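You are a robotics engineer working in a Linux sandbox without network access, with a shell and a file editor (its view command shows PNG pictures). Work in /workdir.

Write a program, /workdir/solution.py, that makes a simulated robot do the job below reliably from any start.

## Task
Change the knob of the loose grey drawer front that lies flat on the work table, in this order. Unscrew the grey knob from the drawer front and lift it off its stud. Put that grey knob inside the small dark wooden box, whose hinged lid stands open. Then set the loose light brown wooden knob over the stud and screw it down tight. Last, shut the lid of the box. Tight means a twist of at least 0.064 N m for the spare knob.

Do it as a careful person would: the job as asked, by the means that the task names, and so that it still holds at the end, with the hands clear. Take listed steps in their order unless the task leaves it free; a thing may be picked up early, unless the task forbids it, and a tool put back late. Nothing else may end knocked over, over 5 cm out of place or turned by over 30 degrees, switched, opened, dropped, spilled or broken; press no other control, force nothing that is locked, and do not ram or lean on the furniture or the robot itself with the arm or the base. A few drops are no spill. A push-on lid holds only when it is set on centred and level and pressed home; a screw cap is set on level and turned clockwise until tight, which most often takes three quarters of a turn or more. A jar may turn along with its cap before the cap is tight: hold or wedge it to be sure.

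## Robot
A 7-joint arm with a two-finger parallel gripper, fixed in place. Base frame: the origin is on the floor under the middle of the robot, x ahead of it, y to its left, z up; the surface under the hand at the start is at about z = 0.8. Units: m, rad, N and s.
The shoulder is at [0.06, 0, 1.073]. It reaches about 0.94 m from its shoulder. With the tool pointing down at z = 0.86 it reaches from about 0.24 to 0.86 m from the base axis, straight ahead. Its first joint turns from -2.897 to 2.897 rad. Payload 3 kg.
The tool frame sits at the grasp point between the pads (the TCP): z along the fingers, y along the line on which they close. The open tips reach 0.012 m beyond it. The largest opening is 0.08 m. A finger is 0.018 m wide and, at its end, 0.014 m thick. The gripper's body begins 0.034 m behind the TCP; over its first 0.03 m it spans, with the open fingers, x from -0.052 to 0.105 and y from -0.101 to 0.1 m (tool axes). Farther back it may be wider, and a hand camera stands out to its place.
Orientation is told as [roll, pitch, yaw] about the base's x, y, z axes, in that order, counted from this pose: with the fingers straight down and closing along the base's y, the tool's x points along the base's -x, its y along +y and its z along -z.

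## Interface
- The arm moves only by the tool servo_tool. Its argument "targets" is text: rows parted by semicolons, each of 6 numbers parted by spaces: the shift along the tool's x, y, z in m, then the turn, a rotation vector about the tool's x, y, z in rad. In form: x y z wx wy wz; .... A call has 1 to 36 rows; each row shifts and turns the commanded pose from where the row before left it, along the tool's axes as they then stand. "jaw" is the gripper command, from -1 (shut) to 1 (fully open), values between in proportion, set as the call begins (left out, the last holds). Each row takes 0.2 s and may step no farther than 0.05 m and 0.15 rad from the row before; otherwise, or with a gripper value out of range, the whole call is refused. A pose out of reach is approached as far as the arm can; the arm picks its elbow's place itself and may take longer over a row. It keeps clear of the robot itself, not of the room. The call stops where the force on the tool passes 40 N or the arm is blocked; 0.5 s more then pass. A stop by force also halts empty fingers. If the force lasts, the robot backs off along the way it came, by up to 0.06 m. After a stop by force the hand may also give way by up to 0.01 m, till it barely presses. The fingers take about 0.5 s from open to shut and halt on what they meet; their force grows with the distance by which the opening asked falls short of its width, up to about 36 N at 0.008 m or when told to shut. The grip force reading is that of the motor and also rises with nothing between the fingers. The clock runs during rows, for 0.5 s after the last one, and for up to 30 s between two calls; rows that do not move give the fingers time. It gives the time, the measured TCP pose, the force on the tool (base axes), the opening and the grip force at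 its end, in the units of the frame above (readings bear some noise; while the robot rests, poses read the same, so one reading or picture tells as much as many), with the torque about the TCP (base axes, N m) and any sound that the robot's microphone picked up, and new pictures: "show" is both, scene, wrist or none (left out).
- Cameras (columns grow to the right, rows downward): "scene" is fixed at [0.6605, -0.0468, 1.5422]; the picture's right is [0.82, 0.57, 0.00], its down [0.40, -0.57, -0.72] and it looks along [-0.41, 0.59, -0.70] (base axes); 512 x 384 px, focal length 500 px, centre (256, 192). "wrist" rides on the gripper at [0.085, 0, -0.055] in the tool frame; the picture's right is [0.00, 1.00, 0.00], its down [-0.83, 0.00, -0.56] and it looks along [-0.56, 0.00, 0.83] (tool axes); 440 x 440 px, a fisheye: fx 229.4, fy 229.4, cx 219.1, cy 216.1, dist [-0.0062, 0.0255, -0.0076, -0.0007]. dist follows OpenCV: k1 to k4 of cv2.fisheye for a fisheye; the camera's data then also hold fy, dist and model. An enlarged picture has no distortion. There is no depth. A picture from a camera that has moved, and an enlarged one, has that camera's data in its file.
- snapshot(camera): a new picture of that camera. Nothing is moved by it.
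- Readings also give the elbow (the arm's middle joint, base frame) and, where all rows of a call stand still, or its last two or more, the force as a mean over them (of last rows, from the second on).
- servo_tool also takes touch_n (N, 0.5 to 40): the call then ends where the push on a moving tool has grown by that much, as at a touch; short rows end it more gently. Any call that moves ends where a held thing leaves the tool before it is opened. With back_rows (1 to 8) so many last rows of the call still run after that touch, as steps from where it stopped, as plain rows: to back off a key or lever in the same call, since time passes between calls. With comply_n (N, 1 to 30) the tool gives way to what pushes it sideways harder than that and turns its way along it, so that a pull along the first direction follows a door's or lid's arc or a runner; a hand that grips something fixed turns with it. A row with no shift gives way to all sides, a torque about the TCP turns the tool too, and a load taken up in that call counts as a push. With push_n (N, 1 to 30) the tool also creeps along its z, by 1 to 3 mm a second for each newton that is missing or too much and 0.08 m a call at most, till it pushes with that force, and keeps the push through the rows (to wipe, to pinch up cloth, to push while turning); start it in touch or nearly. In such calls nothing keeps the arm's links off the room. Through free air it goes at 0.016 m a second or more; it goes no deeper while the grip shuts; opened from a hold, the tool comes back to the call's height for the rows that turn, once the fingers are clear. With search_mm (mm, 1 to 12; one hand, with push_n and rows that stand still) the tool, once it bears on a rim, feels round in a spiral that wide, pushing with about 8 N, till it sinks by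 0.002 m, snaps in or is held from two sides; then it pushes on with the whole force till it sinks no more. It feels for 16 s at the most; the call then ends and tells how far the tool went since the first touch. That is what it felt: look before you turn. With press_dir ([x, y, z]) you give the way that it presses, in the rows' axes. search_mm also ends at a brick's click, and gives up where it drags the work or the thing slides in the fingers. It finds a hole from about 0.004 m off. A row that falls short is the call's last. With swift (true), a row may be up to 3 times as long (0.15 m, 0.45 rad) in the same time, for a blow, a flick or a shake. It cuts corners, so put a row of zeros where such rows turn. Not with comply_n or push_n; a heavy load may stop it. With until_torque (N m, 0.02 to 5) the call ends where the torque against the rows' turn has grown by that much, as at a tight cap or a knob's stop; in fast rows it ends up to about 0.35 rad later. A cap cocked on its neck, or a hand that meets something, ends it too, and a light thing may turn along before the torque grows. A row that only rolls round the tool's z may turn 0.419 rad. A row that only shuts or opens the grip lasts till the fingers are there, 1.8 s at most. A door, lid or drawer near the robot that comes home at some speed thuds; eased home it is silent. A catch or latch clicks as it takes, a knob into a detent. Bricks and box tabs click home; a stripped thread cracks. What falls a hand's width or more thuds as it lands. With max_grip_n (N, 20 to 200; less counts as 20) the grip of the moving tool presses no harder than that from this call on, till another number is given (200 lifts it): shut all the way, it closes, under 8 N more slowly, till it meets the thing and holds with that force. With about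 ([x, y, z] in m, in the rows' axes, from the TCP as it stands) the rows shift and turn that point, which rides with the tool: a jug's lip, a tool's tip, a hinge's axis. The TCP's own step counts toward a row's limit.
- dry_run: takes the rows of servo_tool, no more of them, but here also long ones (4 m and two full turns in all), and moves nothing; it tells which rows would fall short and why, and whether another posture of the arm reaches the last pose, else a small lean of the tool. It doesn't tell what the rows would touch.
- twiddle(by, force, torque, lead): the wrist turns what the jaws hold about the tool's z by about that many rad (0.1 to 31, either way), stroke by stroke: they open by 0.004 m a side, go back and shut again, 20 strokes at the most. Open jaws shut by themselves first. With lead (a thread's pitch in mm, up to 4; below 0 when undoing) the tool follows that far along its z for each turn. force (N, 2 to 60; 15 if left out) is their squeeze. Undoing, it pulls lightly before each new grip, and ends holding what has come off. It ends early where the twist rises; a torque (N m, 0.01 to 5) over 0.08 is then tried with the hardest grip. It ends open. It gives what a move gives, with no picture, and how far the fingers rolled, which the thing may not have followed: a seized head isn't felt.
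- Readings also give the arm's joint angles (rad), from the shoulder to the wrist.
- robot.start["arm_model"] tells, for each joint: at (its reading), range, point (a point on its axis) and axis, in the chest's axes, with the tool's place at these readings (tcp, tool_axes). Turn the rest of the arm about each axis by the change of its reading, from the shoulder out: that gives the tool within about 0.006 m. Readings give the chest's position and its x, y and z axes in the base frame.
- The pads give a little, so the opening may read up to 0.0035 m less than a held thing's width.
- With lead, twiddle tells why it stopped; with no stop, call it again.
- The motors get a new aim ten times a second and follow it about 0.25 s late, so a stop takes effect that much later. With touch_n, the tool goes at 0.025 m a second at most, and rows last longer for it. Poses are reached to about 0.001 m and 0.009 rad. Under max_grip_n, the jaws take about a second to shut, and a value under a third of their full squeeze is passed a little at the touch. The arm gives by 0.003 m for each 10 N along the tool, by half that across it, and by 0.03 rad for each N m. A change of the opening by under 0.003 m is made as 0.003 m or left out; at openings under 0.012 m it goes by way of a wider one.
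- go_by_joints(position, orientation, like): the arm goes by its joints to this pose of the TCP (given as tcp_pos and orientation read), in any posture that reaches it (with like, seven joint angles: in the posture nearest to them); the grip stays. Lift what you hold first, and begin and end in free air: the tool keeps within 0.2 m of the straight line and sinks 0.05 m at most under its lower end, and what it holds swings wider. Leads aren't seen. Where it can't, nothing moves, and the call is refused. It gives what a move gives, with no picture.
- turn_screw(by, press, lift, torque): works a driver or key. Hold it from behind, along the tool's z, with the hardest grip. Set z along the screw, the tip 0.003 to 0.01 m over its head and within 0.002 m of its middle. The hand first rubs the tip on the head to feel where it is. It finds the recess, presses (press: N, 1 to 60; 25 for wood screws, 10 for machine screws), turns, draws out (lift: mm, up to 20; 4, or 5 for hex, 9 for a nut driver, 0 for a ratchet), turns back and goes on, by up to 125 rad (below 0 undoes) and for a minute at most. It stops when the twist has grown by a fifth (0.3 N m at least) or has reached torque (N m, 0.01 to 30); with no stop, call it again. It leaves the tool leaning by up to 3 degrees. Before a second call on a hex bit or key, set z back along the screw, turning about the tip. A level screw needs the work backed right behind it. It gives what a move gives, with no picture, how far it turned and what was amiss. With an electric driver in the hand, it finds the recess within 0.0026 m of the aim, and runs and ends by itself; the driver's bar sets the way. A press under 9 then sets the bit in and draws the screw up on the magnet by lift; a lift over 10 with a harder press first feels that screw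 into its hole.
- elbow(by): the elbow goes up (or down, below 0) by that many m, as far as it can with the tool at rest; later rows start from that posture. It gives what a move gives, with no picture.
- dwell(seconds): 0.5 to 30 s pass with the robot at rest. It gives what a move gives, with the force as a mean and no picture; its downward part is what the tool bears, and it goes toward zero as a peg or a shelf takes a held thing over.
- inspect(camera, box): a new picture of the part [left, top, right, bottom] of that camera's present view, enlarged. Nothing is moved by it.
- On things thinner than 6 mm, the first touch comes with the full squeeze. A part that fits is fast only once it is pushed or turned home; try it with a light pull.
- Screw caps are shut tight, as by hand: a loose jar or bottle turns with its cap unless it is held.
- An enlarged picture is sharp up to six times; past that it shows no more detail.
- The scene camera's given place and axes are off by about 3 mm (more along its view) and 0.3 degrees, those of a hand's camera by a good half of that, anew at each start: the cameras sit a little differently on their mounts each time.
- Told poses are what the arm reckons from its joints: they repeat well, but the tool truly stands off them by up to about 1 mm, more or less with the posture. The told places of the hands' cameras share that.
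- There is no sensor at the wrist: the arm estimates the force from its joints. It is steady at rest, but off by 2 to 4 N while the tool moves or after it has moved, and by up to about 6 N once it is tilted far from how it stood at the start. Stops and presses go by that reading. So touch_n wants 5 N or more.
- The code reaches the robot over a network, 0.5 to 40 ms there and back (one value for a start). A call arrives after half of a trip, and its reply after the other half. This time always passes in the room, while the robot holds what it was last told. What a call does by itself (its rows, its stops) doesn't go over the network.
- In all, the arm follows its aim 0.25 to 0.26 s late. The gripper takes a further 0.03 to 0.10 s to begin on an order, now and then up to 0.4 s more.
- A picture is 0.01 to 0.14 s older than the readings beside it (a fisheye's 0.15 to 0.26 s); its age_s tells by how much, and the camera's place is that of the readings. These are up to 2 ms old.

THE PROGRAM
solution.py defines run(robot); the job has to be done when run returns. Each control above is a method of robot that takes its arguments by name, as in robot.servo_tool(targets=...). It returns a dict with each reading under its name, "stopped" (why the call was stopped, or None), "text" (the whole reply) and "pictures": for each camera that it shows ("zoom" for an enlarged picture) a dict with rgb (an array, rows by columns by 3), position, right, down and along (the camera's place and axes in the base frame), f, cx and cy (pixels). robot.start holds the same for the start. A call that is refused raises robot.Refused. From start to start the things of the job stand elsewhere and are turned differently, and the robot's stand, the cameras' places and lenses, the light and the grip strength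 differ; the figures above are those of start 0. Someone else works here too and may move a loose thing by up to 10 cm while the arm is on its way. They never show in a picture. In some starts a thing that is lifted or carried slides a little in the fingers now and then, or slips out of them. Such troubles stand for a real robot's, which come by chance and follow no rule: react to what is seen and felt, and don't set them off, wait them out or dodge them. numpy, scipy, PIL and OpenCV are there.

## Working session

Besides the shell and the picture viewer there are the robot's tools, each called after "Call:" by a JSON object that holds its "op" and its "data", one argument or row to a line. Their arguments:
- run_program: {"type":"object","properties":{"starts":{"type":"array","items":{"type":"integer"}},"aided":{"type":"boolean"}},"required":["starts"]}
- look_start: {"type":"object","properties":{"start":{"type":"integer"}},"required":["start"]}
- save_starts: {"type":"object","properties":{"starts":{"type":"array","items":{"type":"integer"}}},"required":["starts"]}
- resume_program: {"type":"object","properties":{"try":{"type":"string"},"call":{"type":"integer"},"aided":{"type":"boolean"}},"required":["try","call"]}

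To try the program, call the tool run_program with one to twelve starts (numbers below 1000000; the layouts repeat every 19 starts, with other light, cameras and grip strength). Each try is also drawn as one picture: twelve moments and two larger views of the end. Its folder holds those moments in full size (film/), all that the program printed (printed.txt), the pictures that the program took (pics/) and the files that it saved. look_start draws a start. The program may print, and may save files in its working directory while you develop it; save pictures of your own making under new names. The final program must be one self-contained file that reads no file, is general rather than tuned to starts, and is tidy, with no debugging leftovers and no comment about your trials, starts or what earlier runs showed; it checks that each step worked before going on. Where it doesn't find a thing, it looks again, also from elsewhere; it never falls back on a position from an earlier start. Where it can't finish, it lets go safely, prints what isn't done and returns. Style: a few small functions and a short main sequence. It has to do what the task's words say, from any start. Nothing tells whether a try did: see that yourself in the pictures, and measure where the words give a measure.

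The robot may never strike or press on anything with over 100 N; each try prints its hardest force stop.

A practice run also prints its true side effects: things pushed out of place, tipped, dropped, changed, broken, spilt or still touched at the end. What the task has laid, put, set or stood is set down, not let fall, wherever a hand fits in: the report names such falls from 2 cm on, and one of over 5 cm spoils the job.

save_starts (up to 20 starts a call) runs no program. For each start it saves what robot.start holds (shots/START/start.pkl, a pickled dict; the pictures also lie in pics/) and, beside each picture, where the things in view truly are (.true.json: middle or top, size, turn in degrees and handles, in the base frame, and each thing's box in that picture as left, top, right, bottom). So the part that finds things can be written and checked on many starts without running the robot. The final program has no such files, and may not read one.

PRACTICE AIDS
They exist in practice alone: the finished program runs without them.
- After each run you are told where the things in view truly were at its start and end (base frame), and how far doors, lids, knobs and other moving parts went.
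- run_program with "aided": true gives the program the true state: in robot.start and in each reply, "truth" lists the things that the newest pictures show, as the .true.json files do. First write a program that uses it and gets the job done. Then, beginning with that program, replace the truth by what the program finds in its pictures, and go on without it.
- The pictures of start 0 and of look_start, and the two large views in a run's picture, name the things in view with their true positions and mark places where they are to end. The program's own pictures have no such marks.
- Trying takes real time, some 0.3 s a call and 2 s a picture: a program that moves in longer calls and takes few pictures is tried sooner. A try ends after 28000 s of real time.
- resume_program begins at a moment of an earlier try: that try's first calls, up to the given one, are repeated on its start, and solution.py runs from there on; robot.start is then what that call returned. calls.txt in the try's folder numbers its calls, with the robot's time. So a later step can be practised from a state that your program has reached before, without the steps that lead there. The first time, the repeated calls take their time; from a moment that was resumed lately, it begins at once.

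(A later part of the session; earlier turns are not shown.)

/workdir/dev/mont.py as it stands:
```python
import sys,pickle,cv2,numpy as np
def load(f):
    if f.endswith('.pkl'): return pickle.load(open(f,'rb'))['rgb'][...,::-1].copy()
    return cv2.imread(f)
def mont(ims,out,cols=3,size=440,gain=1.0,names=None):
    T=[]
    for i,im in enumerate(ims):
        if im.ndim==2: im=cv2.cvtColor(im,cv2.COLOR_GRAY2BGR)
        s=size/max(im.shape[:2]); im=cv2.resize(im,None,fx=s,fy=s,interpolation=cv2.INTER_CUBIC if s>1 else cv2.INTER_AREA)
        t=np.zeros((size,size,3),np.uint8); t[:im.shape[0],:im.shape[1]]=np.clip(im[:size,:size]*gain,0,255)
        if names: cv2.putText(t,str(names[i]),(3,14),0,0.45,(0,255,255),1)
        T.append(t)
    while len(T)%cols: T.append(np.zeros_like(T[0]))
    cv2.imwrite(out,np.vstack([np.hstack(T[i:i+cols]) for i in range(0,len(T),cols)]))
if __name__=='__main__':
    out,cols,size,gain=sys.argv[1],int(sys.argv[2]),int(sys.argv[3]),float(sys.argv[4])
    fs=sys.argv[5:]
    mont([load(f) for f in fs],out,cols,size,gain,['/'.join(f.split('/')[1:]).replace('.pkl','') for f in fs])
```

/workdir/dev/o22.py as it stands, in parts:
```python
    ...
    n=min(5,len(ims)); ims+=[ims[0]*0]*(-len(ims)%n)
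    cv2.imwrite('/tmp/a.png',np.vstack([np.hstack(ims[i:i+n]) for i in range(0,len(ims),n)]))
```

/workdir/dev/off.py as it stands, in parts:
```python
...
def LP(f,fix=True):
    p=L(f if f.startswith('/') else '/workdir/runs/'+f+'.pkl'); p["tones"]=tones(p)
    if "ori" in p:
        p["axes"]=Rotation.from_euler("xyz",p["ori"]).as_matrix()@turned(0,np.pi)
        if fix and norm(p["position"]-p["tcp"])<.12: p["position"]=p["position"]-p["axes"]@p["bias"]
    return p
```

```bash
cd /workdir; cat src/e_steps.py
```

```text
# At the stud

def over_stud(cell, height):
    return at_height(cell.known[FRONT.name].place, height)


def sweep(cell):
    """The least and the greatest yaw of the widest stroke that there is room for."""
    place = over_stud(cell, PANEL + STEM)
    way = cell.safest([(0.05 * abs(middle) - 0.3 * half,
                        [leaning(place, easy_yaw(place) + middle + turn)
                         for turn in np.linspace(-half, half, 25)])
                       for half in (2.1, 1.05, 0.5)
                       for middle in np.linspace(-1, 1, 13) * (2.7 - half)])
    return way[0][3], way[-1][3]


def bare_stud(cell):
    """The tip of the stud, or None if it is not to be seen from where the hand is."""
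    tip = over_stud(cell, STUD_TIP)
    stud = locate(cell.zoom(tip, 0.025), STUD, tip, reach=0.014)
    return stud.place if stud else None


def front_view(cell, yaw):
    """Go to where the drawer front is in full view, and find it afresh."""
    cell.go(leaning(over_stud(cell, 1.04), yaw))
    cell.find(FRONT)


def stud_is_bare(cell, yaw):
    front_view(cell, yaw)
    cell.go(leaning(over_stud(cell, 0.905), yaw))
    return bare_stud(cell) is not None


def stroke(cell, start, end, **options):
    """Take a fresh grip on the knob on the stud and turn it; True if its torque ended that."""
    hand = cell.hand
    hand.open()
    hand.roll(hand.setting[3] - start)
    hand.rise(PANEL + STEM + cell.gap - hand.pose.place[2])
    hand.grip()
    hand.rise(-PRESS)
    stopped = hand.roll(start - end, **options)
    cell.gap = np.clip(cell.gap - LEAD * (start - hand.setting[3]), 0, THREAD)
    return stopped


def on_thread(cell):
    """Raise the knob a little, and put it back if the drawer front is seen to come along."""
    before = cell.look()
    cell.hand.rise(PRESS + 0.006)
    after = cell.look()
    face = cell.known[FRONT.name].apply(
        lattice(np.arange(-0.14, 0.14, 0.002), np.arange(-0.076, 0.077, 0.001), [PANEL - TABLE]))
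    face = face[project(before, face)[:, 1] < before['cy'] - 15]    # not hidden by the knob
    pixels = project(before, face)
    stayed, came = (mismatch(before, after, pixels, project(pic, face)) for pic in (after, before))
    cell.hand.rise(-0.006 if came < stayed else 0.018)
    return came < stayed


def twist(hand):
    """The torque that the knob stands against a further slow turn.

    The reading drifts while the arm moves, so it is taken from its drop as the fingers let go.
    """
    hand.rise(-1.5 * PRESS)
    hand.roll(0.12, pace=0.02)
    torque = hand.state['torque'][2]
    hand.open()
    return torque - hand.state['torque'][2]


# At the box

def box_view(cell):
    """Go to where the open box is in full view, and find it afresh."""
    cell.go(at_box(cell.known[BOX.name], (-0.07, 0, 0.25)))
    return cell.find(BOX)


def bring_to_box(cell):
    """Carry the knob low to the box's opening if the box has stayed put, else look from above."""
    box = cell.known[BOX.name]
    stayed = BOX._replace(stances=[Pose(np.zeros(3), box.axes)])
    if locate(cell.look('scene'), stayed, box.place, reach=0.01):
        cell.go(at_box(box, (0.03, 0, 0.135)))
        body = stayed._replace(shape=BOX.shape[:1], least=0.45)
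        box = locate(cell.look(), body, box.place, reach=0.01)
        if box:
            return box
    box = box_view(cell)
    cell.go(at_box(box, (0.03, 0, 0.135)))
    return box


def lies_in_box(cell):
    box = box_view(cell)
    return locate(cell.zoom(box.place, 0.09), OLD_IN_BOX, box.place + 0.008 * UP, reach=0.05)


def lid_is_shut(cell):
    """Whether the lid's brass tab lies at the front of the box."""
    box = cell.known[BOX.name]
    cell.go(at_box(box, (-0.07, 0, 0.25)))
    tab = TAB._replace(stances=[Pose(np.zeros(3), box.axes)])
    return locate(cell.look(), tab, box.apply(on_lid((0.1075, 0, 0.005), 0)), reach=0.01)


# Loose knobs

def knob_sightings(cell, thing):
    """Go over the survey's stations again and give the poses at which a knob may lie.

    The grey knob hardly stands out: on the drawer front it takes a nearer view, and elsewhere
    it is told by what has changed since the survey.
    """
    if thing is OLD:
        front_view(cell, sweep(cell)[0])
    front = cell.known[FRONT.name]
    panel = front.apply(lattice((-0.09, 0, 0.09), (-0.03, 0.03), [PANEL - TABLE]))
    if thing is OLD:
        yield from sightings(cell.zoom(front.place, 0.17), OLD_ON_FRONT, panel)
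    spots = np.vstack([ground(front.place, 0.45), panel])
    for before in cell.survey[1:] + cell.survey[:1]:
        pic = cell.look_from(before['station'])
        if thing is OLD:
            yield from sightings(changes(pic, before, spots), NEWCOMER, spots)
        else:
            yield from sightings(pic, thing, spots)


def level_at(cell, place):
    """The point on the drawer front or on the table that lies under a place."""
    inset = ((0.142, 0.075) - np.abs(cell.known[FRONT.name].local(place)[:2])).min()
    return at_height(place, PANEL if inset > 0.022 else LEDGE if inset > 0 else TABLE)


def ground_under(knob):
    return knob.apply(np.vstack(KNOB))[:, 2].min()


def hold_on(knob):
    """Where to grasp a knob: by its head, with the fingertips clear of the ground."""
    return at_height(knob.place, max(knob.place[2] + 0.001, ground_under(knob) + 0.018))


def best_grasp(cell, knob):
    """A grasp across the knob's axis, and as nearly along it as there is room for."""
    options = []
    for cost, setting in attitudes(hold_on(knob)):
        axis = knob.axes[:, 2] @ tool_at(setting).axes
        options.append((cost + min(30 * axis[1] ** 2, 1.5) + 0.5 * tilt_of(-axis),
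                        [setting, backed(setting, 0.06)]))
    return cell.safest(options)[0]


def knob_near(cell, thing, place):
    """The pose of the knob in a close view of a place, or None."""
    pic, level = cell.zoom(place, 0.055), level_at(cell, place)
    if thing is SPARE:
        return locate(pic, SPARE, level, reach=0.025)
    knob = locate(pic, OLD_ON_FRONT if level[2] > TABLE else OLD, level, reach=0.025)
    return knob if knob and agreement(pic, SPARE, knob) < 0.38 else None


def close_look(cell, thing, knob):
    """Hover over a sighting and look, again if it lies otherwise; gives the knob and a grasp."""
    for seen_before in range(3):
        grasp, guess = best_grasp(cell, knob), knob
        if cell.risk(grasp) > 30:
            return None
        cell.go(backed(grasp, 0.06))
        knob = knob_near(cell, thing, guess.place)
        if not knob:
            return (guess, grasp) if seen_before else None
        if tilt_of(knob.axes[:, 2], guess.axes[:, 2]) < 0.4:
            break
    return knob, np.r_[hold_on(knob), grasp[3:]]


def fetch(cell, thing):
    """Pick up a loose knob, trying the sightings in turn until a close look bears one out."""
    hand = cell.hand
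    for sighting in knob_sightings(cell, thing):
        if sum(norm((sighting.place - place)[:2]) < 0.03 for place in cell.tried) < 2:
            cell.tried.append(sighting.place)
            if found := close_look(cell, thing, sighting):
                break
    else:
        cell.tried.clear()
        raise Mishap(f'the {thing.name} is not to be seen')
    knob, grasp = found
    hand.move(backed(grasp, 0.04))
    hand.creep(grasp)
    hand.grip(30)
    hand.carrying, cell.held, cell.tried = True, hand.pose.inverse().then(knob), []
    hand.move(backed(grasp, 0.05), pace=0.012)


def set_aside(cell):
    """Put the knob in the hand down on the drawer front, as upright as there is room for."""
    hand, options = cell.hand, []
    for spot in cell.known[FRONT.name].apply(lattice((-0.07, 0.07), [0], [PANEL - TABLE])):
        for cost, setting in attitudes(spot):
            knob = tool_at(setting).then(cell.held)
            setting[:3] += spot - at_height(knob.place, ground_under(knob))
            options.append((cost + 2 * tilt_of(knob.axes[:, 2]),
                            [setting, setting + np.r_[0.04 * UP, 0, 0, 0]]))
    down, hover = cell.safest(options)
    cell.go(hover)
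    hand.feel(down - np.r_[0.02 * UP, 0, 0, 0])
    hand.open()
    hand.move(backed(hand.setting, 0.06))


def touching_foot(cell):
    """Measure the pose of the spare knob's foot while it bears on the stud's tip."""
    tool = cell.hand.pose
    head = tool.then(cell.held)
    pic = cell.zoom(head.place, 0.045)
    far_rim = project(pic, head.place + 0.012 * np.array(pic['down']))
    pic['tones'][int(far_rim[1]):] = np.nan     # it fades into the ground
    guess = Pose(at_height(head.apply(-STEM * UP), STUD_TIP), head.axes)
    starts = [guess.nudged(np.r_[0, 0, 0, tip * tool.axes[:, 1]]) for tip in (-0.15, 0, 0.15)]
    steps = np.diag([0.004, 0.004, 0, 0.12, 0.12, 0])[[0, 1, 3, 4]]
    for foot in fit(pic, HELD, starts, steps):
        cell.held = tool.inverse().then(Pose(foot.apply(STEM * UP), foot.axes))
        return foot
    raise Mishap('the wooden knob has slid in the fingers')


def upright(held, foot, spin):
    """The setting that holds the knob upright with its foot at a place."""
    axis = -held.axes[:, 2]
    level = Pose(held.place, rotation(np.cross(UP, axis) / np.sinc(tilt_of(axis) / np.pi)))
    return setting_of(Pose(foot + STEM * UP, turned(spin, np.pi)).then(level.inverse()), spin)


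# The job

def survey(cell):
    """Find the things, and map whatever else stands on the table."""
    scene = cell.look('scene')
    everywhere = [(scene, ground(cell.hand.pose.place, 0.9))]
    front, box = (cell.find(thing, everywhere).place for thing in (FRONT, BOX))
    first = direction(front - SHOULDER)
    apart = wrap(direction(box - SHOULDER) - first)
    cell.hand.open()
    cell.survey = pics = list(cell.overviews(first + apart * np.array([-0.4, 0.2, 0.8, 1.4])))
    cell.clutter = clutter([scene, *pics], (front + box) / 2)
    cell.find(FRONT, [(pics[1], ground(front, 0.21))])
    cell.find(BOX, [(pics[2], ground(box, 0.21))])


def unscrew(cell):
    """Turn the old knob until it lifts off alone."""
    hand = cell.hand
    low, high = sweep(cell)
    if stud_is_bare(cell, low):
        return
    hand.creep(leaning(over_stud(cell, PANEL + STEM + cell.gap), low))
    hand.grip()
    hand.rise(-PRESS)
    for _ in range(int(150 / (high - low))):
        if cell.gap > 0.75 * THREAD and not on_thread(cell):
            hand.carrying, cell.held = True, Pose(np.zeros(3), turned(0, np.pi))
            return
        stroke(cell, low, high)
    raise Mishap('the grey knob turns without end')


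def stow(cell):
    """Set the old knob down in the box."""
    hand = cell.hand
    if not hand.holding:
        if lies_in_box(cell):
            return
        fetch(cell, OLD)
    box = bring_to_box(cell)
    hand.move(at_box(box, (0.013, 0, 0.135)))
    if hand.feel(at_box(box, (0.013, 0, 0.0435))) > 0.015:
        raise Mishap('the hand met something')
    hand.open(0.05)
    hand.move(at_box(box, (0.013, 0, 0.25)))
    if not lies_in_box(cell):
        raise Mishap('the grey knob is not in the box')


def calibrate(cell):
    """Learn how the hand camera sits on its mount by viewing the stud from four places."""
    hand, terms, seen = cell.hand, [], []
    if not stud_is_bare(cell, sweep(cell)[1]):
        raise Mishap('the stud is not bare')
    hover = over_stud(cell, 0.885)
    tours = [(0.01 * abs(turn), [leaning(hover + aside * heading(yaw), yaw)
                                 for yaw in easy_yaw(hover) + turn + np.array([1.2, -1.2])
                                 for aside in (0, 0.06)]) for turn in np.linspace(-1.5, 1.5, 11)]
    for setting in cell.safest(tours):
        cell.go(setting)
        tip = bare_stud(cell)
        if tip is None:
            raise Mishap('the stud is not to be seen')
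        ray = tip - hand.pose.apply(cell.mount.local(cell.lens['position']))
        terms.extend(np.c_[np.eye(2), np.c_[np.eye(2), -ray[:2] / ray[2]] @ hand.pose.axes])
        seen.extend(tip[:2])
    solved = np.linalg.lstsq(terms, seen, rcond=None)[0]
    if np.abs(terms @ solved - seen).max() > 0.0012:
        raise Mishap('the views of the stud disagree')
    cell.bias += solved[2:]


def set_on_stud(cell, spin):
    """Lower the spare knob until it bears centred and upright on the stud; gives the stud's tip."""
    hand = cell.hand
    cell.go(upright(cell.held, over_stud(cell, STUD_TIP + 0.025), spin))
    tip = bare_stud(cell)
    if tip is None:
        front_view(cell, spin)
        raise Mishap('the stud is not where it was')
    for height in 0.012, 0.003, 0.003, 0.003:
        hand.move(upright(cell.held, tip + height * UP, spin), pace=0.008)
        if hand.feel(upright(cell.held, tip - 0.006 * UP, spin)) < 0.002:
            raise Mishap('the wooden knob missed the stud')
        foot = touching_foot(cell)
        if norm(foot.place - tip) < 0.001 and tilt_of(foot.axes[:, 2]) < 0.045:
            break
    return tip


def start_thread(cell):
    """Set the spare knob on the stud and turn it until the thread has caught."""
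    hand = cell.hand
    fetch(cell, SPARE)
    if tilt_of(cell.held.axes[:, 2], -UP) > 0.35:
        raise Mishap('the wooden knob has to be stood up first')
    tip, turn = over_stud(cell, STUD_TIP), np.linspace(0, -2, 19)
    spins = easy_yaw(tip) + np.linspace(-0.6, 2.6, 17)
    spin = cell.safest([(0.02 * (spin - spins[8]) ** 2,
                         [upright(cell.held, tip, yaw) for yaw in spin + turn])
                        for spin in spins])[0][3]
    tip = set_on_stud(cell, spin)
    hand.follow([upright(cell.held, tip - 0.002 * UP, yaw) for yaw in spin + turn])
    if not on_thread(cell):
        raise Mishap('the thread did not catch')
    hand.open()
    hand.move(backed(hand.setting, 0.04))


def knob_on_stud(cell, yaw):
    """Hover over the stud and measure the spare knob on it; False if it is not there."""
    cell.go(leaning(over_stud(cell, 0.905), yaw))
    foot = over_stud(cell, PANEL + 0.005)
    knob = locate(cell.zoom(foot + STEM * UP, 0.045), SPARE._replace(stances=RESTING[:1]), foot,
                  reach=0.016, depth=0.013)
    if knob:
        cell.known[FRONT.name] = cell.known[FRONT.name]._replace(place=at_height(knob.place, TABLE))
        cell.gap = knob.place[2] - PANEL - STEM
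    return knob is not None


def screw_on(cell):
    """Screw the spare knob down until it stands a twist well over the one that is asked for."""
    hand = cell.hand
    if hand.holding:
        set_aside(cell)
    low, high = sweep(cell)
    if stud_is_bare(cell, high) or not knob_on_stud(cell, high):
        start_thread(cell)
        low, high = sweep(cell)
        if not knob_on_stud(cell, high):
            raise Mishap('the wooden knob is not on the stud')
    hand.creep(leaning(over_stud(cell, PANEL + STEM + cell.gap), high))
    if not any(stroke(cell, high, low, pace=0.28, until_torque=0.18) and twist(hand) > 2 * TIGHT
               for _ in range(int(300 / (high - low)))):
        raise Mishap('the wooden knob turns without end')
    if not knob_on_stud(cell, hand.setting[3]) or cell.gap > 0.003:
        raise Mishap('the wooden knob is not down on the drawer front')


def shut_lid(cell):
    """Take the lid by its tab and ease it down."""
    if lid_is_shut(cell):
        return
    if not lies_in_box(cell):
        stow(cell)
    hand, box = cell.hand, cell.known[BOX.name]
    arc = [at_box(box, on_lid((0.112, 0, 0.0065), angle) + 0.006 * UP)
           for angle in np.radians(np.r_[np.linspace(100, 10, 24), np.linspace(10, -1, 34)])]
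    cell.go(backed(arc[0], 0.04))
    hand.creep(arc[0])
    hand.grip()
    hand.follow(arc[:24])
    hand.follow(arc[24:], touch_n=6)
    hand.open()
    hand.move(raised(hand.setting, 1.05))
    if not lid_is_shut(cell):
        raise Mishap('the lid is still open')


def attempt(cell, step):
    """Do a step, backing off and starting over after each mishap; True if it got done."""
    for _ in range(12):
        try:
            step(cell)
            return True
        except (Mishap, cell.robot.Refused) as mishap:
            print(f'{step.__name__}: {mishap}')
            with suppress(Mishap, cell.robot.Refused):
                cell.hand.back_off()
    return False


def let_go(cell):
    if cell.hand.holding:
        set_aside(cell)
    cell.hand.back_off()


def run(robot):
    cell = Cell(robot)
    steps = [survey, unscrew, stow, calibrate, screw_on, shut_lid]
    while steps and attempt(cell, steps[0]):
        steps.pop(0)
    if steps:
        attempt(cell, let_go)
        print('Not done:', ', '.join(step.__name__ for step in steps))
```

```bash
cd /workdir; cat dev/lg.sh; cat dev/probe.py; cat dev/off.py; ls runs/025_start3 | head -20; grep -n "stow\|unscrew\|Not done" runs/025_start3/printed.txt | head -40
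```

```text
#!/bin/bash
# compact log: dev/lg.sh run from-pattern to-pattern
sed -n "/${2:-=====}/,/${3:-ZZZ}/p" /workdir/runs/$1/log.txt | grep -v "plan.*risk 0\.\|see stud OK 0.[789]\|see stud OK 1\|see front OK 0.[789]\|see box OK 0.[789]\|MOVED.*knob\|MOVED.*lid" | awk '/^ *[0-9]+ t[0-9]+ n/ {if (/stopped/ && !/asked/) print $1,$2,$3,$4,$5,$6,$7; next} / pic p/ {p=$3; next} {print (/  see / ? p : "") $0}' | sed 's/; the commanded.*//; s/  */ /g; s/ [0-9.]*s$//; s/ see / /' | cut -c1-${4:-110}


# ---- practice only
import builtins, pickle, time, re, traceback
np.set_printoptions(precision=2, suppress=True, linewidth=200)
LOG = open('log.txt', 'w')
def log(*a): builtins.print(*a, file=LOG, flush=True)
def print(*a): builtins.print(*a); log('##', *a)
TR = {}
class Proxy:
    def __init__(s, r):
        s.r, s.start, s.Refused, s.n, s.k, s.last = r, r.start, r.Refused, 0, 0, r.start; s.note(r.start)
    def note(s, r):
        for t in r.get('truth', []):
            o = TR.get(t['name'])
            if 'chip' in t['name']: continue
            if o and 'knob' not in t['name'] and norm(np.subtract(o['centre'], t['centre'])) > .006 or o and norm(np.subtract(o['centre'], t['centre'])) > .02:
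                log('   MOVED', t['name'], o['centre'], o.get('yaw'), '->', t['centre'], t.get('yaw'), t.get('tilt'), t.get('now'))
            TR[t['name']] = t
    def servo_tool(s, **k):
        s.n += 1; r = s.last = s.r.servo_tool(**k); n = k.pop('targets').count(';') + 1
        log(f"{s.n:3d} t{r['t']:.0f} n{n}", k or '', r['tcp_pos'], r['orientation'], 'F', r.get('mean force') or r['contact_force'], 'M' if r.get('mean force') else '', 'T', r['torque'][2], 'w', r['gripper_width'], 'q7', r['joint angles'][6], re.findall('heard.*', r['text']) or '', r['stopped'] or '')
        return r
    def keep(s, r, cam):
        s.n += 1; s.note(r); s.k += 1; p = list(r['pictures'].values())[0]
        pickle.dump(dict(p, truth=dict(TR), tcp=s.last['tcp_pos'], ori=s.last['orientation'], bias=CELL.bias.copy(), known={k: tuple(v) for k, v in CELL.known.items()}), open(f'p{s.k:02d}.pkl', 'wb'))
        log(f'{s.n:3d} pic p{s.k:02d} {cam}'); return r
    def snapshot(s, **k): return s.keep(s.r.snapshot(**k), k['camera'])
    def inspect(s, **k): return s.keep(s.r.inspect(**k), 'zoom')
NAMES = {'drawer front': 'spare drawer front', 'box': 'keepsake box', 'grey knob': 'wooden knob', 'wooden knob': 'spare knob', 'stud': 'spare drawer front', 'tab': ''}
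def fit(pic, thing, poses, steps, _f=fit):
    seen = []
    global agreement
    a0 = agreement
    def agreement(p, t, q): v = a0(p, t, q); seen.append((v, q)); return v
    try: out = _f(pic, thing, poses, steps)
    finally: agreement = a0
    seen = best(seen, 99); e = ''
    if seen:
        v, q = seen[0]; other = max([0] + [a for a, p in seen if norm(p.place - q.place) > .03 or thing.name == 'box' and p.axes[:, 0] @ q.axes[:, 0] < .95])
        e = f'{v:.2f}/{other:.2f}'
        t = TR.get(NAMES[thing.name])
        if t:
            c = np.array(t['centre']); m = q.apply(.0175 * UP) if thing is HELD else q.apply(-.0085 * UP) if thing.shape is KNOB else np.r_[q.place[:2], c[2]]
            e += ' err %.1f %.1f %.1f' % tuple((m - c) * 1000)
        if 'knob' in thing.name: e += f" tilt {np.degrees(tilt_of(q.axes[:, 2])):.0f}/{t and t.get('tilt')}"
    name = {'grey knob': 'new' if thing is NEWCOMER else 'inbox' if thing is OLD_IN_BOX else 'old', 'wooden knob': 'held' if thing is HELD else 'spare', 'drawer front': 'front'}.get(thing.name, thing.name)
    log('   see', name, 'OK' if out else 'NONE', e)
    return out
def twist(hand, _f=twist):
    v = _f(hand); log(f'   twist {v:.2f}'); return v
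def safest(s, options, _f=Cell.safest):
    t0 = time.process_time(); way = _f(s, options); r = [s.risk(x) for x in way]
    log('   plan', len(way), f'risk {max(r):.2f} top {max(x[2] for x in way):.3f}', 'to', way[-1], f'{time.process_time() - t0:.1f}s'); return way
Cell.safest = safest
def attempt(cell, step, _f=attempt):
    global CELL
    CELL = cell; log('=====', step.__name__, 'bias', cell.bias * 1000); return _f(cell, step)
def run(robot, _f=run):
    try: _f(Proxy(robot))
    except Exception: log(traceback.format_exc()); raise
def mismatch(*a, _f=mismatch):
    v = _f(*a); log(f'   mismatch {v * 1000:.1f}'); return v
import sys,pickle,json,time,glob,warnings
sys.path.insert(0,'/workdir/dev')
for f in sorted(glob.glob('/workdir/src/[a-z]_*.py')): exec(open(f).read())
from mont import mont
np.set_printoptions(precision=2,suppress=True,linewidth=200)
L=lambda f: pickle.load(open(f,'rb'))
def start(s):
    d=L(f'/workdir/shots/{s}/start.pkl'); T={}
    for c in ('scene','wrist'):
        d['pictures'][c]['tones']=tones(d['pictures'][c])
        T.update({t['name']:t for t in json.load(open(f'/workdir/shots/{s}/pics/000_{c}.true.json'))['things']})
    return d,None,T
def truth(T):
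    o={}
    if 'spare drawer front' in T: t=T['spare drawer front']; o['front']=Pose(np.r_[t['centre'][:2],.8],turned(np.radians(t['yaw'])))
    if 'keepsake box' in T and 'keepsake box lid' in T:
        t=T['keepsake box']; y=np.radians(t['yaw']+90); B=np.r_[t['centre'][:2],.8]
        if heading(y)@(B-T['keepsake box lid']['pivot'])<0: y+=np.pi
        o['box']=Pose(B,turned(y))
    for k,n in(('spare','spare knob'),('old','wooden knob')):
        if n in T: o[k]=Pose(np.array(T[n]['centre'])+.0085*UP)
    return o
def draw(pic,items,k=1,gain=1.3):
    im=cv2.resize(np.clip(pic['rgb'][...,::-1]*gain,0,255).astype(np.uint8),None,fx=k,fy=k,interpolation=cv2.INTER_CUBIC)
    for shape,pose,c in items:
        m,r=extent(shape); v=crop(pic,pose.apply(m),r*1.3,r/60)
        for u,w in project(pic,outline(v,shape,pose)[0]): cv2.circle(im,(int((u+.5)*k),int((w+.5)*k)),0 if k==1 else 1,c,-1)
    return im
def scored(pic,thing,spots,**k):
    return [(agreement(pic,thing,q),q) for q in sightings(pic,thing._replace(least=-1),spots,**k)]
def LP(f,fix=True):
    p=L(f if f.startswith('/') else '/workdir/runs/'+f+'.pkl'); p["tones"]=tones(p)
    if "ori" in p:
        p["axes"]=Rotation.from_euler("xyz",p["ori"]).as_matrix()@turned(0,np.pi)
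        if fix and norm(p["position"]-p["tcp"])<.12: p["position"]=p["position"]-p["axes"]@p["bias"]
    return p
calls.txt
film
film.png
log.txt
p01.pkl
p02.pkl
p03.pkl
p04.pkl
p05.pkl
p06.pkl
p07.pkl
p08.pkl
p09.pkl
p10.pkl
p100.pkl
p101.pkl
p102.pkl
p103.pkl
p104.pkl
p105.pkl
1:stow: stopped in row 28: the held thing left the tool; the commanded pose is now the measured one
2:stow: the hand met something
3:stow: the grey knob is not to be seen
4:stow: the grey knob is not to be seen
5:stow: the grey knob is not to be seen
6:stow: the grey knob is not to be seen
7:stow: the hand met something
8:stow: the grey knob is not to be seen
9:stow: the grey knob is not to be seen
10:stow: the hand met something
11:stow: the grey knob is not to be seen
12:stow: the grey knob is not to be seen
13:Not done: stow, calibrate, screw_on, shut_lid
```

```bash
cd /workdir; dev/lg.sh 025_start3 '===== stow' 'ZZZ' 150 | head -120
```

```text
===== stow bias [0. 0. 0.]
p24 box NONE 0.29/0.00 err -6.1 7.3 0.0
201 t345 n36 [0.4784, 0.5762, 1.013] [0.004,
## stow: stopped in row 28: the held thing left the tool
p26 inbox NONE 0.22/0.00 err -35.0 -358.6 13.7 tilt 155/67
p28 old OK 0.26/0.24 err -83.6 -42.8 33.2 tilt 155/67
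p29 old OK 0.33/0.00 err -54.4 -39.8 2.5 tilt 180/67
p30 old OK 0.31/0.00 err -56.2 -40.1 5.7 tilt 155/67
p31 old NONE 0.17/0.00 err -344.5 16.1 5.7 tilt 155/67
p32 old NONE 0.12/0.00 err -413.4 40.7 -0.1 tilt 69/67
p33 new NONE 0.36/0.36 err -51.7 -34.1 5.7 tilt 155/67
p34 new NONE 0.36/0.32 err -54.4 -34.5 2.5 tilt 180/67
p35 new NONE 0.37/0.36 err -54.7 -38.9 2.5 tilt 0/67
p36 new NONE 0.42/0.40 err -45.8 193.7 -0.1 tilt 69/67
p37 new NONE 0.37/0.34 err -51.6 -36.7 5.7 tilt 155/67
p38 new NONE 0.39/0.39 err -52.2 -37.2 2.5 tilt 0/67
p39 new NONE 0.39/0.37 err 101.7 -29.9 -0.1 tilt 69/67
p40 new OK 0.45/0.38 err -6.8 -1.8 2.8 tilt 89/67
 plan 2 risk 1.02 top 0.865 to [ 0.44 0.73 0.86 3.2 0.04 -0.7 ]
p41 old OK 0.51/0.00 err -1.0 0.3 -0.1 tilt 69/67
p42 old OK 0.52/0.00 err -1.1 0.6 -0.1 tilt 69/67
## stow: the hand met something
p44 inbox NONE 0.23/0.00 err -35.5 -358.5 13.7 tilt 155/67
p46 old OK 0.29/0.23 err -75.5 -37.6 27.4 tilt 69/67
p47 new NONE 0.38/0.32 err -51.9 -36.7 2.5 tilt 0/67
p48 new NONE 0.37/0.29 err -51.5 -37.1 2.5 tilt 0/67
p49 new NONE 0.36/0.36 err -59.9 -380.9 5.7 tilt 155/67
p50 new OK 0.47/0.43 err -45.6 192.9 -0.1 tilt 69/67
 plan 2 risk 29233.33 top 0.865 to [ 0.43 0.88 0.86 4.32 0.65 -0.27]
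 plan 2 risk 32072.61 top 0.864 to [ 0.43 0.89 0.86 4.32 0.65 -0.27]
p51 new NONE 0.37/0.37 err -8.9 27.2 2.8 tilt 89/67
p52 new NONE 0.41/0.41 err 72.7 40.3 5.7 tilt 155/67
p53 new OK 0.51/0.41 err -14.3 16.2 2.8 tilt 89/67
 plan 2 risk 9.23 top 0.874 to [ 0.46 0.74 0.87 0.92 0.32 -0.24]
p54 old NONE 0.20/0.00 err 15.6 69.8 2.8 tilt 89/67
p55 new NONE 0.44/0.37 err -9.5 -4.4 5.7 tilt 155/67
## stow: the grey knob is not to be seen
p57 inbox NONE 0.22/0.00 err -41.1 -357.5 13.7 tilt 155/67
p59 old OK 0.29/0.24 err -75.5 -37.5 27.4 tilt 69/67
p60 old NONE 0.18/0.00 err -68.8 -14.9 2.8 tilt 89/67
p61 old NONE 0.17/0.00 err -69.5 -15.0 2.8 tilt 89/67
p62 old NONE 0.17/0.00 err -341.2 19.7 5.7 tilt 155/67
p63 old NONE 0.18/0.00 err -338.8 10.0 -0.1 tilt 69/67
p64 new NONE 0.39/0.33 err -51.6 -35.9 2.5 tilt 0/67
p65 new NONE 0.35/0.33 err -51.6 -36.4 2.5 tilt 0/67
p66 new NONE 0.39/0.36 err -52.8 -36.5 2.5 tilt 0/67
p67 new NONE 0.44/0.42 err -51.6 -35.9 2.5 tilt 0/67
p68 new NONE 0.39/0.36 err -53.8 -37.4 5.7 tilt 155/67
p69 new OK 0.47/0.41 err -10.3 27.3 -0.1 tilt 69/67
 plan 2 risk 29.92 top 0.872 to [ 0.47 0.75 0.87 0.92 0.4 -0.3 ]
 plan 31 risk 1.01 top 1.250 to [ 0.47 0.75 0.87 0.92 0.4 -0.3 ]
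p70 old NONE 0.25/0.00 err 12.3 70.2 2.8 tilt 89/67
 plan 33 risk 1.17 top 1.250 to [ 0.13 0.77 1.25 4.62 0.4 -0.04]
p71 new NONE 0.41/0.38 err -50.6 -35.4 2.5 tilt 0/67
p72 new NONE 0.37/0.35 err -51.7 -34.9 2.5 tilt 0/67
## stow: the grey knob is not to be seen
p74 inbox NONE 0.21/0.00 err -35.3 -357.9 13.7 tilt 155/67
p76 old OK 0.30/0.25 err -83.1 -40.0 30.0 tilt 0/67
p77 old NONE 0.16/0.14 err -81.5 -21.3 -0.1 tilt 69/67
p78 old NONE 0.17/0.09 err -69.3 -15.1 2.8 tilt 89/67
p79 old NONE 0.17/0.00 err -340.2 20.3 5.7 tilt 155/67
p80 old NONE 0.19/0.00 err -339.3 9.7 -0.1 tilt 69/67
p81 new NONE 0.39/0.32 err -49.4 -37.9 5.7 tilt 155/67
p82 new NONE 0.37/0.33 err -51.7 -37.1 2.5 tilt 0/67
p83 new NONE 0.40/0.38 err -10.5 -13.7 2.8 tilt 89/67
p84 new OK 0.58/0.43 err -149.4 195.4 2.8 tilt 89/67
 plan 2 risk 8255.22 top 0.865 to [ 0.34 0.89 0.86 4.42 0.67 -0.2 ]
 plan 2 risk 8978.27 top 0.865 to [ 0.33 0.89 0.86 4.42 0.67 -0.2 ]
p85 new NONE 0.39/0.37 err -10.1 27.8 -0.1 tilt 69/67
p86 new NONE 0.41/0.40 err -49.9 -35.8 2.5 tilt 0/67
p87 new OK 0.48/0.39 err -50.9 -34.8 2.5 tilt 0/67
p88 old NONE 0.27/0.00 err -46.0 -21.2 2.5 tilt 180/67
p89 old NONE 0.29/0.00 err -44.3 -22.8 2.8 tilt 89/67
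p90 new OK 0.50/0.36 err -23.2 -2.2 2.8 tilt 89/67
p91 old OK 0.35/0.08 err 4.9 56.3 2.8 tilt 89/67
 plan 2 risk 40.22 top 0.865 to [ 0.48 0.75 0.86 4.21 0.61 -0.34]
## stow: the grey knob is not to be seen
p93 inbox NONE 0.22/0.19 err -80.9 -269.6 13.7 tilt 155/67
p95 old OK 0.23/0.23 err -360.8 26.9 33.2 tilt 155/67
p96 old NONE 0.19/0.00 err -337.6 11.5 -0.1 tilt 69/67
p97 old NONE 0.14/0.00 err -70.1 -14.4 2.5 tilt 180/67
p98 old NONE 0.18/0.00 err -340.3 19.7 5.7 tilt 155/67
p99 new NONE 0.39/0.38 err -105.8 -338.9 5.7 tilt 155/67
p100 new NONE 0.36/0.35 err -51.9 -36.7 2.5 tilt 0/67
p101 new NONE 0.38/0.32 err -52.7 -36.9 2.5 tilt 0/67
p102 new OK 0.47/0.44 err -42.3 186.4 5.7 tilt 155/67
 plan 2 risk 30892.82 top 0.864 to [ 0.43 0.88 0.86 4.32 0.65 -0.27]
 plan 2 risk 26447.58 top 0.865 to [ 0.43 0.88 0.86 4.32 0.65 -0.27]
p103 new NONE 0.38/0.38 err -53.6 -37.6 5.7 tilt 155/67
p104 new OK 0.46/0.38 err 76.6 39.0 2.5 tilt 180/67
 plan 2 risk 429.77 top 0.864 to [ 0.55 0.74 0.86 4.14 0.59 -0.38]
p105 new NONE 0.41/0.37 err -49.6 -35.1 2.5 tilt 0/67
p106 new NONE 0.39/0.29 err -52.3 -33.2 2.5 tilt 0/67
## stow: the grey knob is not to be seen
p108 inbox NONE 0.21/0.16 err -37.3 -357.8 13.7 tilt 155/67
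p110 old OK 0.23/0.21 err -361.0 26.9 33.2 tilt 155/67
p111 old NONE 0.19/0.00 err -338.6 9.9 -0.1 tilt 69/67
p112 old NONE 0.26/0.00 err -291.5 53.7 -0.1 tilt 69/67
p113 new NONE 0.38/0.37 err -51.5 -36.2 2.5 tilt 0/67
p114 new NONE 0.36/0.33 err -52.0 -36.7 2.5 tilt 0/67
p115 new NONE 0.39/0.36 err -10.2 -14.5 -0.1 tilt 69/67
p116 new OK 0.46/0.46 err -145.5 194.4 5.7 tilt 155/67
 plan 2 risk 10801.88 top 0.864 to [ 0.33 0.89 0.86 4.42 0.67 -0.2 ]
p117 old NONE 0.24/0.00 err -53.7 -32.4 5.7 tilt 155/67
p118 new NONE 0.38/0.38 err -50.5 -36.1 2.5 tilt 0/67
p119 new NONE 0.42/0.37 err 72.8 39.5 5.7 tilt 155/67
p120 new OK 0.46/0.36 err 107.8 -51.6 5.7 tilt 155/67
 plan 2 risk 194.47 top 0.864 to [ 0.57 0.68 0.86 3.05 -0.07 -0.7 ]
p121 new OK 0.50/0.37 err -20.7 -4.1 2.8 tilt 89/67
p122 old OK 0.49/0.00 err -1.2 0.5 -0.1 tilt 69/67
p123 old OK 0.52/0.00 err -0.3 0.4 -0.1 tilt 69/67
## stow: the hand met something
p125 inbox NONE 0.19/0.00 err -17.2 -337.7 13.7 tilt 155/67
p127 old OK 0.27/0.23 err -73.2 -37.8 27.4 tilt 69/67
p128 old NONE 0.19/0.00 err -68.7 -15.4 2.8 tilt 89/67
p129 old NONE 0.18/0.00 err -341.5 18.9 5.7 tilt 155/67
p130 new NONE 0.41/0.40 err -48.6 -35.5 2.5 tilt 0/67
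p131 new NONE 0.39/0.29 err -54.0 -39.1 2.5 tilt 0/67
p132 new NONE 0.38/0.31 err -54.6 -36.2 5.7 tilt 155/67
p133 new OK 0.47/0.45 err -49.1 -35.7 2.5 tilt 0/67
```

```bash
cd /workdir; grep -n -B12 -A3 "the hand met something" runs/025_start3/log.txt | cut -c1-220 | head -70; sed -n '/===== stow/,/## stow/p' runs/025_start3/log.txt | cut -c1-220
```

```text
322-249 t513 n19  [0.4391, 0.7276, 0.865] [0.004, 0.702, -3.08] F [1.9, 0.1, 0.7]  T -0.05 w 0.0557 q7 -1.407  
323-250 t514 n3  [0.4391, 0.7296, 0.8641] [0.004, 0.702, -3.079] F [2.1, -1.0, 0.8]  T 0.07 w 0.0557 q7 -1.414  
324-251 pic p41 zoom
325-   see old OK 0.51/0.00 err -1.0 0.3 -0.1 tilt 69/67
326-   plan 2 risk 0.95 top 0.865 to [ 0.46  0.71  0.86  3.48  0.23 -0.66] 1.6s
327-   plan 10 risk 0.20 top 0.895 to [ 0.46  0.71  0.86  3.48  0.23 -0.66] 1.6s
328-252 t520 n11  [0.4557, 0.7125, 0.865] [0.0, 0.698, -2.792] F [2.2, -1.0, 1.2]  T 0.05 w 0.0557 q7 -1.541  
329-253 t522 n3  [0.4554, 0.7126, 0.8646] [0.0, 0.698, -2.801] F [1.6, -0.7, 1.4]  T 0.05 w 0.0557 q7 -1.534  
330-254 pic p42 zoom
331-   see old OK 0.52/0.00 err -1.1 0.6 -0.1 tilt 69/67
332-255 t523 n3  [0.4679, 0.7165, 0.85] [0.002, 0.698, -2.801] F [2.1, -0.7, 0.6]  T 0.14 w 0.0557 q7 -1.559  
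333-256 t526 n13 {'touch_n': 7} [0.4852, 0.7244, 0.8286] [-0.007, 0.7, -2.809] F [1.3, -0.1, 0.7]  T 0.15 w 0.0557 q7 -1.6  stopped in row 11: the force on the tool changed by as much as was asked; the commanded pose now
334:## stow: the hand met something
335-257 t527 n3  [0.4847, 0.724, 0.8285] [-0.007, 0.701, -2.806] F [0.84, -0.28, 0.31] M T 0.22 w 0.0557 q7 -1.595  
336-258 t528 n1 {'jaw': 0.3999999999999999} [0.4847, 0.7239, 0.8285] [-0.007, 0.701, -2.806] F [0.64, -0.41, 0.16] M T 0.22 w 0.0557 q7 -1.595  
337-259 t530 n7  [0.4283, 0.7029, 0.8999] [-0.007, 0.701, -2.806] F [2.0, -0.4, 0.1]  T 0.01 w 0.0557 q7 -1.494  
--
762-496 t1368 n21  [0.4293, 0.7153, 0.8647] [-0.007, 0.7, -2.981] F [0.6, -0.8, 1.2]  T 0.2 w 0.0557 q7 -1.37  
763-497 t1369 n3  [0.4283, 0.7163, 0.8645] [0.007, 0.705, -2.97] F [1.1, -1.1, 1.3]  T 0.26 w 0.0557 q7 -1.379  
764-498 pic p122 zoom
765-   see old OK 0.49/0.00 err -1.2 0.5 -0.1 tilt 69/67
766-   plan 2 risk 0.94 top 0.865 to [ 0.46  0.71  0.86  3.48  0.23 -0.66] 1.5s
767-   plan 9 risk 0.06 top 0.895 to [ 0.46  0.71  0.86  3.48  0.23 -0.66] 0.8s
768-499 t1374 n10  [0.4559, 0.712, 0.8648] [0.002, 0.696, -2.801] F [0.9, -0.3, 0.8]  T -0.13 w 0.0557 q7 -1.524  
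769-500 t1375 n3  [0.4559, 0.7137, 0.8661] [-0.005, 0.7, -2.799] F [1.1, -2.0, 1.4]  T 0.09 w 0.0557 q7 -1.524  
770-501 pic p123 zoom
771-   see old OK 0.52/0.00 err -0.3 0.4 -0.1 tilt 69/67
772-502 t1377 n4  [0.4675, 0.7164, 0.8488] [-0.005, 0.7, -2.799] F [1.6, 0.3, -0.5]  T -0.15 w 0.0557 q7 -1.541  
773-503 t1380 n13 {'touch_n': 7} [0.4863, 0.7231, 0.827] [0.002, 0.7, -2.803] F [1.0, -0.8, 1.7]  T 0.28 w 0.0557 q7 -1.592  stopped in row 11: the force on the tool changed by as much as was asked; the commanded pose no
774:## stow: the hand met something
775-504 t1381 n3  [0.4864, 0.723, 0.8271] [0.002, 0.7, -2.803] F [1.12, -0.84, 1.85] M T 0.28 w 0.0557 q7 -1.59  
776-505 t1381 n1 {'jaw': 0.3999999999999999} [0.4864, 0.723, 0.8272] [0.002, 0.7, -2.803] F [1.13, -0.81, 1.84] M T 0.28 w 0.0557 q7 -1.59  
777-506 t1383 n7  [0.4284, 0.7024, 0.8996] [0.002, 0.7, -2.805] F [1.9, 0.9, 2.1]  T -0.04 w 0.0557 q7 -1.477  
--
1050-655 t1904 n19  [0.4416, 0.7179, 0.8618] [0.004, 0.693, -2.878] F [1.7, 0.2, 2.1]  T -0.12 w 0.0557 q7 -1.491  
1051-656 t1905 n3  [0.4443, 0.7187, 0.8648] [0.0, 0.702, -2.889] F [2.3, 1.4, 1.8]  T -0.14 w 0.0557 q7 -1.484  
1052-657 pic p175 zoom
1053-   see old OK 0.51/0.00 err 0.4 0.5 -0.1 tilt 69/67
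1054-   plan 2 risk 1.26 top 0.865 to [ 0.46  0.71  0.86  3.48  0.23 -0.66] 1.3s
1055-   plan 10 risk 0.11 top 0.895 to [ 0.46  0.71  0.86  3.48  0.23 -0.66] 0.5s
1056-658 t1910 n11  [0.4564, 0.7121, 0.8646] [0.002, 0.701, -2.803] F [0.6, 0.1, 1.6]  T 0.01 w 0.0557 q7 -1.548  
1057-659 t1911 n3  [0.4575, 0.7134, 0.8648] [-0.002, 0.696, -2.799] F [1.0, 0.7, 1.1]  T 0.05 w 0.0557 q7 -1.559  
1058-660 pic p176 zoom
1059-   see old OK 0.46/0.00 err -0.5 0.6 2.8 tilt 89/67
1060-661 t1913 n3  [0.4677, 0.7164, 0.8492] [-0.002, 0.696, -2.799] F [1.2, 0.5, 0.1]  T -0.04 w 0.0557 q7 -1.576  
1061-662 t1916 n13 {'touch_n': 7} [0.4881, 0.7236, 0.8265] [0.004, 0.704, -2.805] F [1.3, 0.1, 1.7]  T 0.28 w 0.0557 q7 -1.618  stopped in row 12: the force on the tool changed by as much as was asked; the commanded pose
1062:## stow: the hand met something
1063-663 t1917 n3  [0.488, 0.7237, 0.8267] [0.004, 0.704, -2.805] F [1.23, 0.1, 1.46] M T 0.27 w 0.0557 q7 -1.618  
1064-664 t1918 n1 {'jaw': 0.3999999999999999} [0.488, 0.7237, 0.8267] [0.004, 0.704, -2.805] F [1.25, 0.07, 1.45] M T 0.28 w 0.0557 q7 -1.618  
1065-665 t1919 n7  [0.4288, 0.7032, 0.8995] [0.004, 0.704, -2.805] F [0.8, 2.0, 0.3]  T -0.08 w 0.0557 q7 -1.497  
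===== stow bias [0. 0. 0.]
200 pic p24 scene
   see box NONE 0.29/0.00 err -6.1 7.3 0.0
   plan 38 risk 0.00 top 1.050 to [ 0.48  0.47  1.05  0.85  0.   -0.  ] 0.4s
201 t345 n36  [0.4784, 0.5762, 1.013] [0.004, -0.007, 1.599] F [0.4, -0.7, 1.4]  T -0.16 w 0.0104 q7 -0.627 ['heard: thud'] stopped in row 28: the held thing left the tool; the commanded pose is now the measured one
## stow: stopped in row 28: the held thing left the tool; the commanded pose is now the measured one
```

```bash
cd /workdir; cat > dev/o26.py <<'E'
from off import *
ims=[]
for a in sys.argv[1:]:
    p=LP(a); im=np.clip(p['rgb'][...,::-1]*1.2,0,255).astype(np.uint8); im=cv2.resize(im,(440,440)); cv2.putText(im,a[-12:],(4,14),0,.5,(0,255,255),1); ims.append(im)
while len(ims)%3: ims.append(np.zeros_like(ims[0]))
cv2.imwrite('/tmp/a.png',np.vstack([np.hstack(ims[i:i+3]) for i in range(0,len(ims),3)]))
E
python3 dev/o26.py 025_start3/p{02,05,33,40,41,42}
```

```text
(no output)
```

View /tmp/a.png

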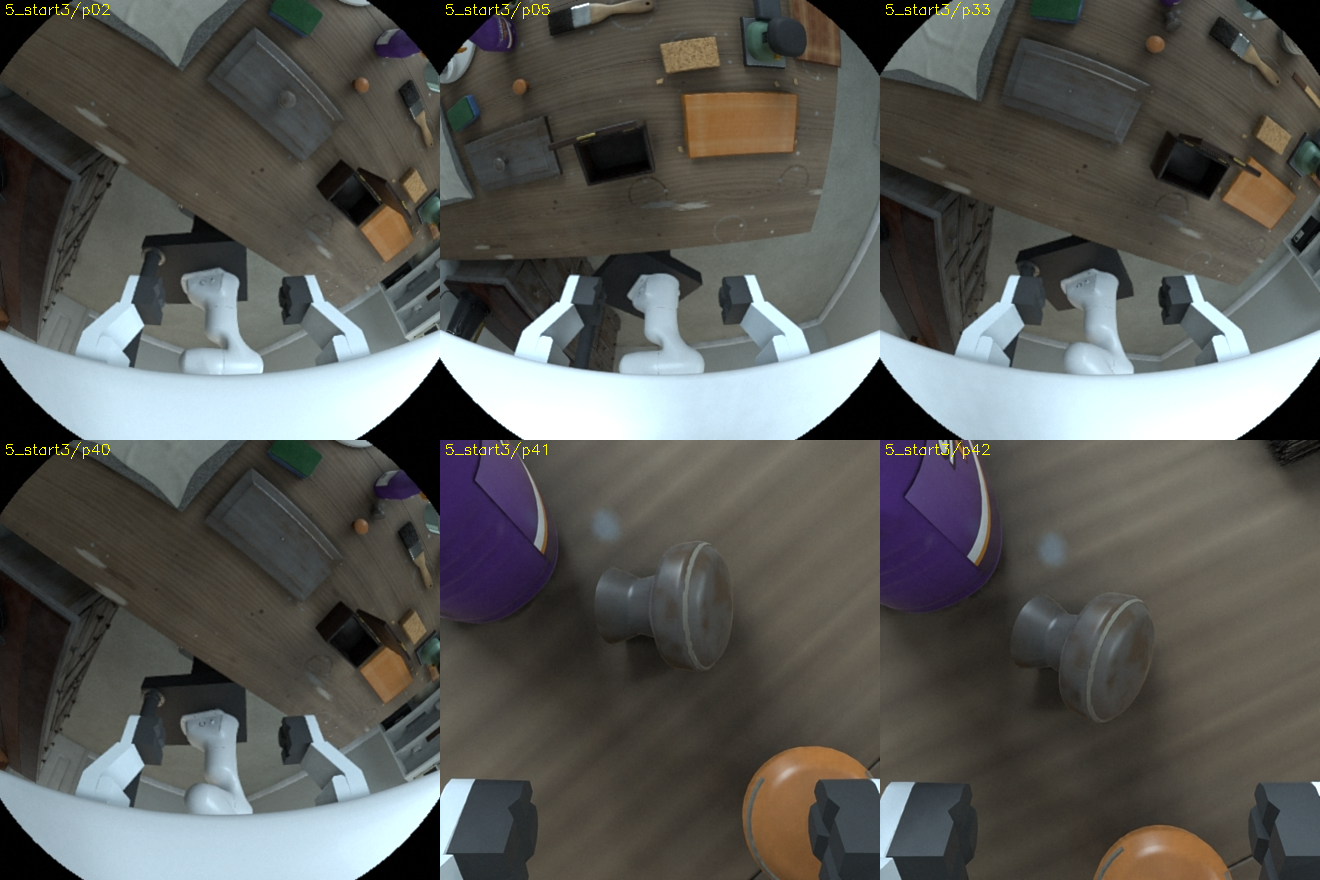

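```bash
cd /workdir; python3 dev/o26.py 025_start103/p{32,33,34,36} 025_start3/p24 025_start3/p23; for d in runs/02[1-5]_*; do echo -n "$d: "; grep -A2 "===== stow" $d/log.txt | grep "see box" | head -1; done; grep -h "MOVED" runs/0{19,2}*/log.txt | grep -v "knob\|lid" | head
```

```text
runs/021_start1: runs/021_start10: runs/021_start11: runs/021_start12: runs/021_start16: runs/021_start17: runs/021_start18: runs/021_start3: runs/021_start5: runs/021_start7: runs/021_start8: runs/021_start9: runs/022_start7: runs/023_start18: runs/024_start18: runs/025_start101:    see box OK 0.62/0.00 err 0.9 -1.2 0.0
runs/025_start102:    see box OK 0.84/0.00 err 1.2 -2.7 0.0
runs/025_start103:    see box NONE 0.37/0.00 err -3.2 2.4 0.0
runs/025_start104:    see box OK 0.71/0.00 err -4.5 -1.5 0.0
runs/025_start105:    see box OK 0.63/0.00 err -1.6 2.9 0.0
runs/025_start16:    see box NONE 0.20/0.00 err 1.5 -4.6 0.0
runs/025_start3:    see box NONE 0.29/0.00 err -6.1 7.3 0.0
runs/025_start7:    see box NONE 0.30/0.00 err 8.0 -12.0 0.0
   MOVED spare drawer front [0.252, 0.582, 0.82] 135.0 -> [0.248, 0.575, 0.82] 122.0 0 None
   MOVED cleaning sponge [0.325, 0.806, 0.816] None -> [0.275, 0.815, 0.816] None None None
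   MOVED cleaning sponge [0.275, 0.815, 0.816] None -> [0.253, 0.811, 0.816] None None None
   MOVED spare drawer front [0.251, 0.654, 0.82] 135.0 -> [0.248, 0.656, 0.847] 135.0 0 None
   MOVED spare drawer front [0.248, 0.656, 0.847] 135.0 -> [0.481, 0.473, 1.014] 107.0 0 None
   MOVED spare drawer front [0.481, 0.473, 1.014] 107.0 -> [0.327, 0.336, 0.82] 139.0 0 None
   MOVED keepsake box [0.438, 0.418, 0.837] -42.0 -> [0.453, 0.435, 0.837] -43.0 0 None
   MOVED spare drawer front [0.59, 0.285, 0.82] 90.0 -> [0.618, 0.296, 0.82] -149.0 0 None
   MOVED cleaning sponge [0.75, 0.39, 0.816] None -> [0.748, 0.444, 0.817] None None None
   MOVED linen dresser mat [0.667, 0.662, 0.813] None -> [0.673, 0.668, 0.813] None None Nonegrep: runs/022_start7/log.txt: No such file or directory
```

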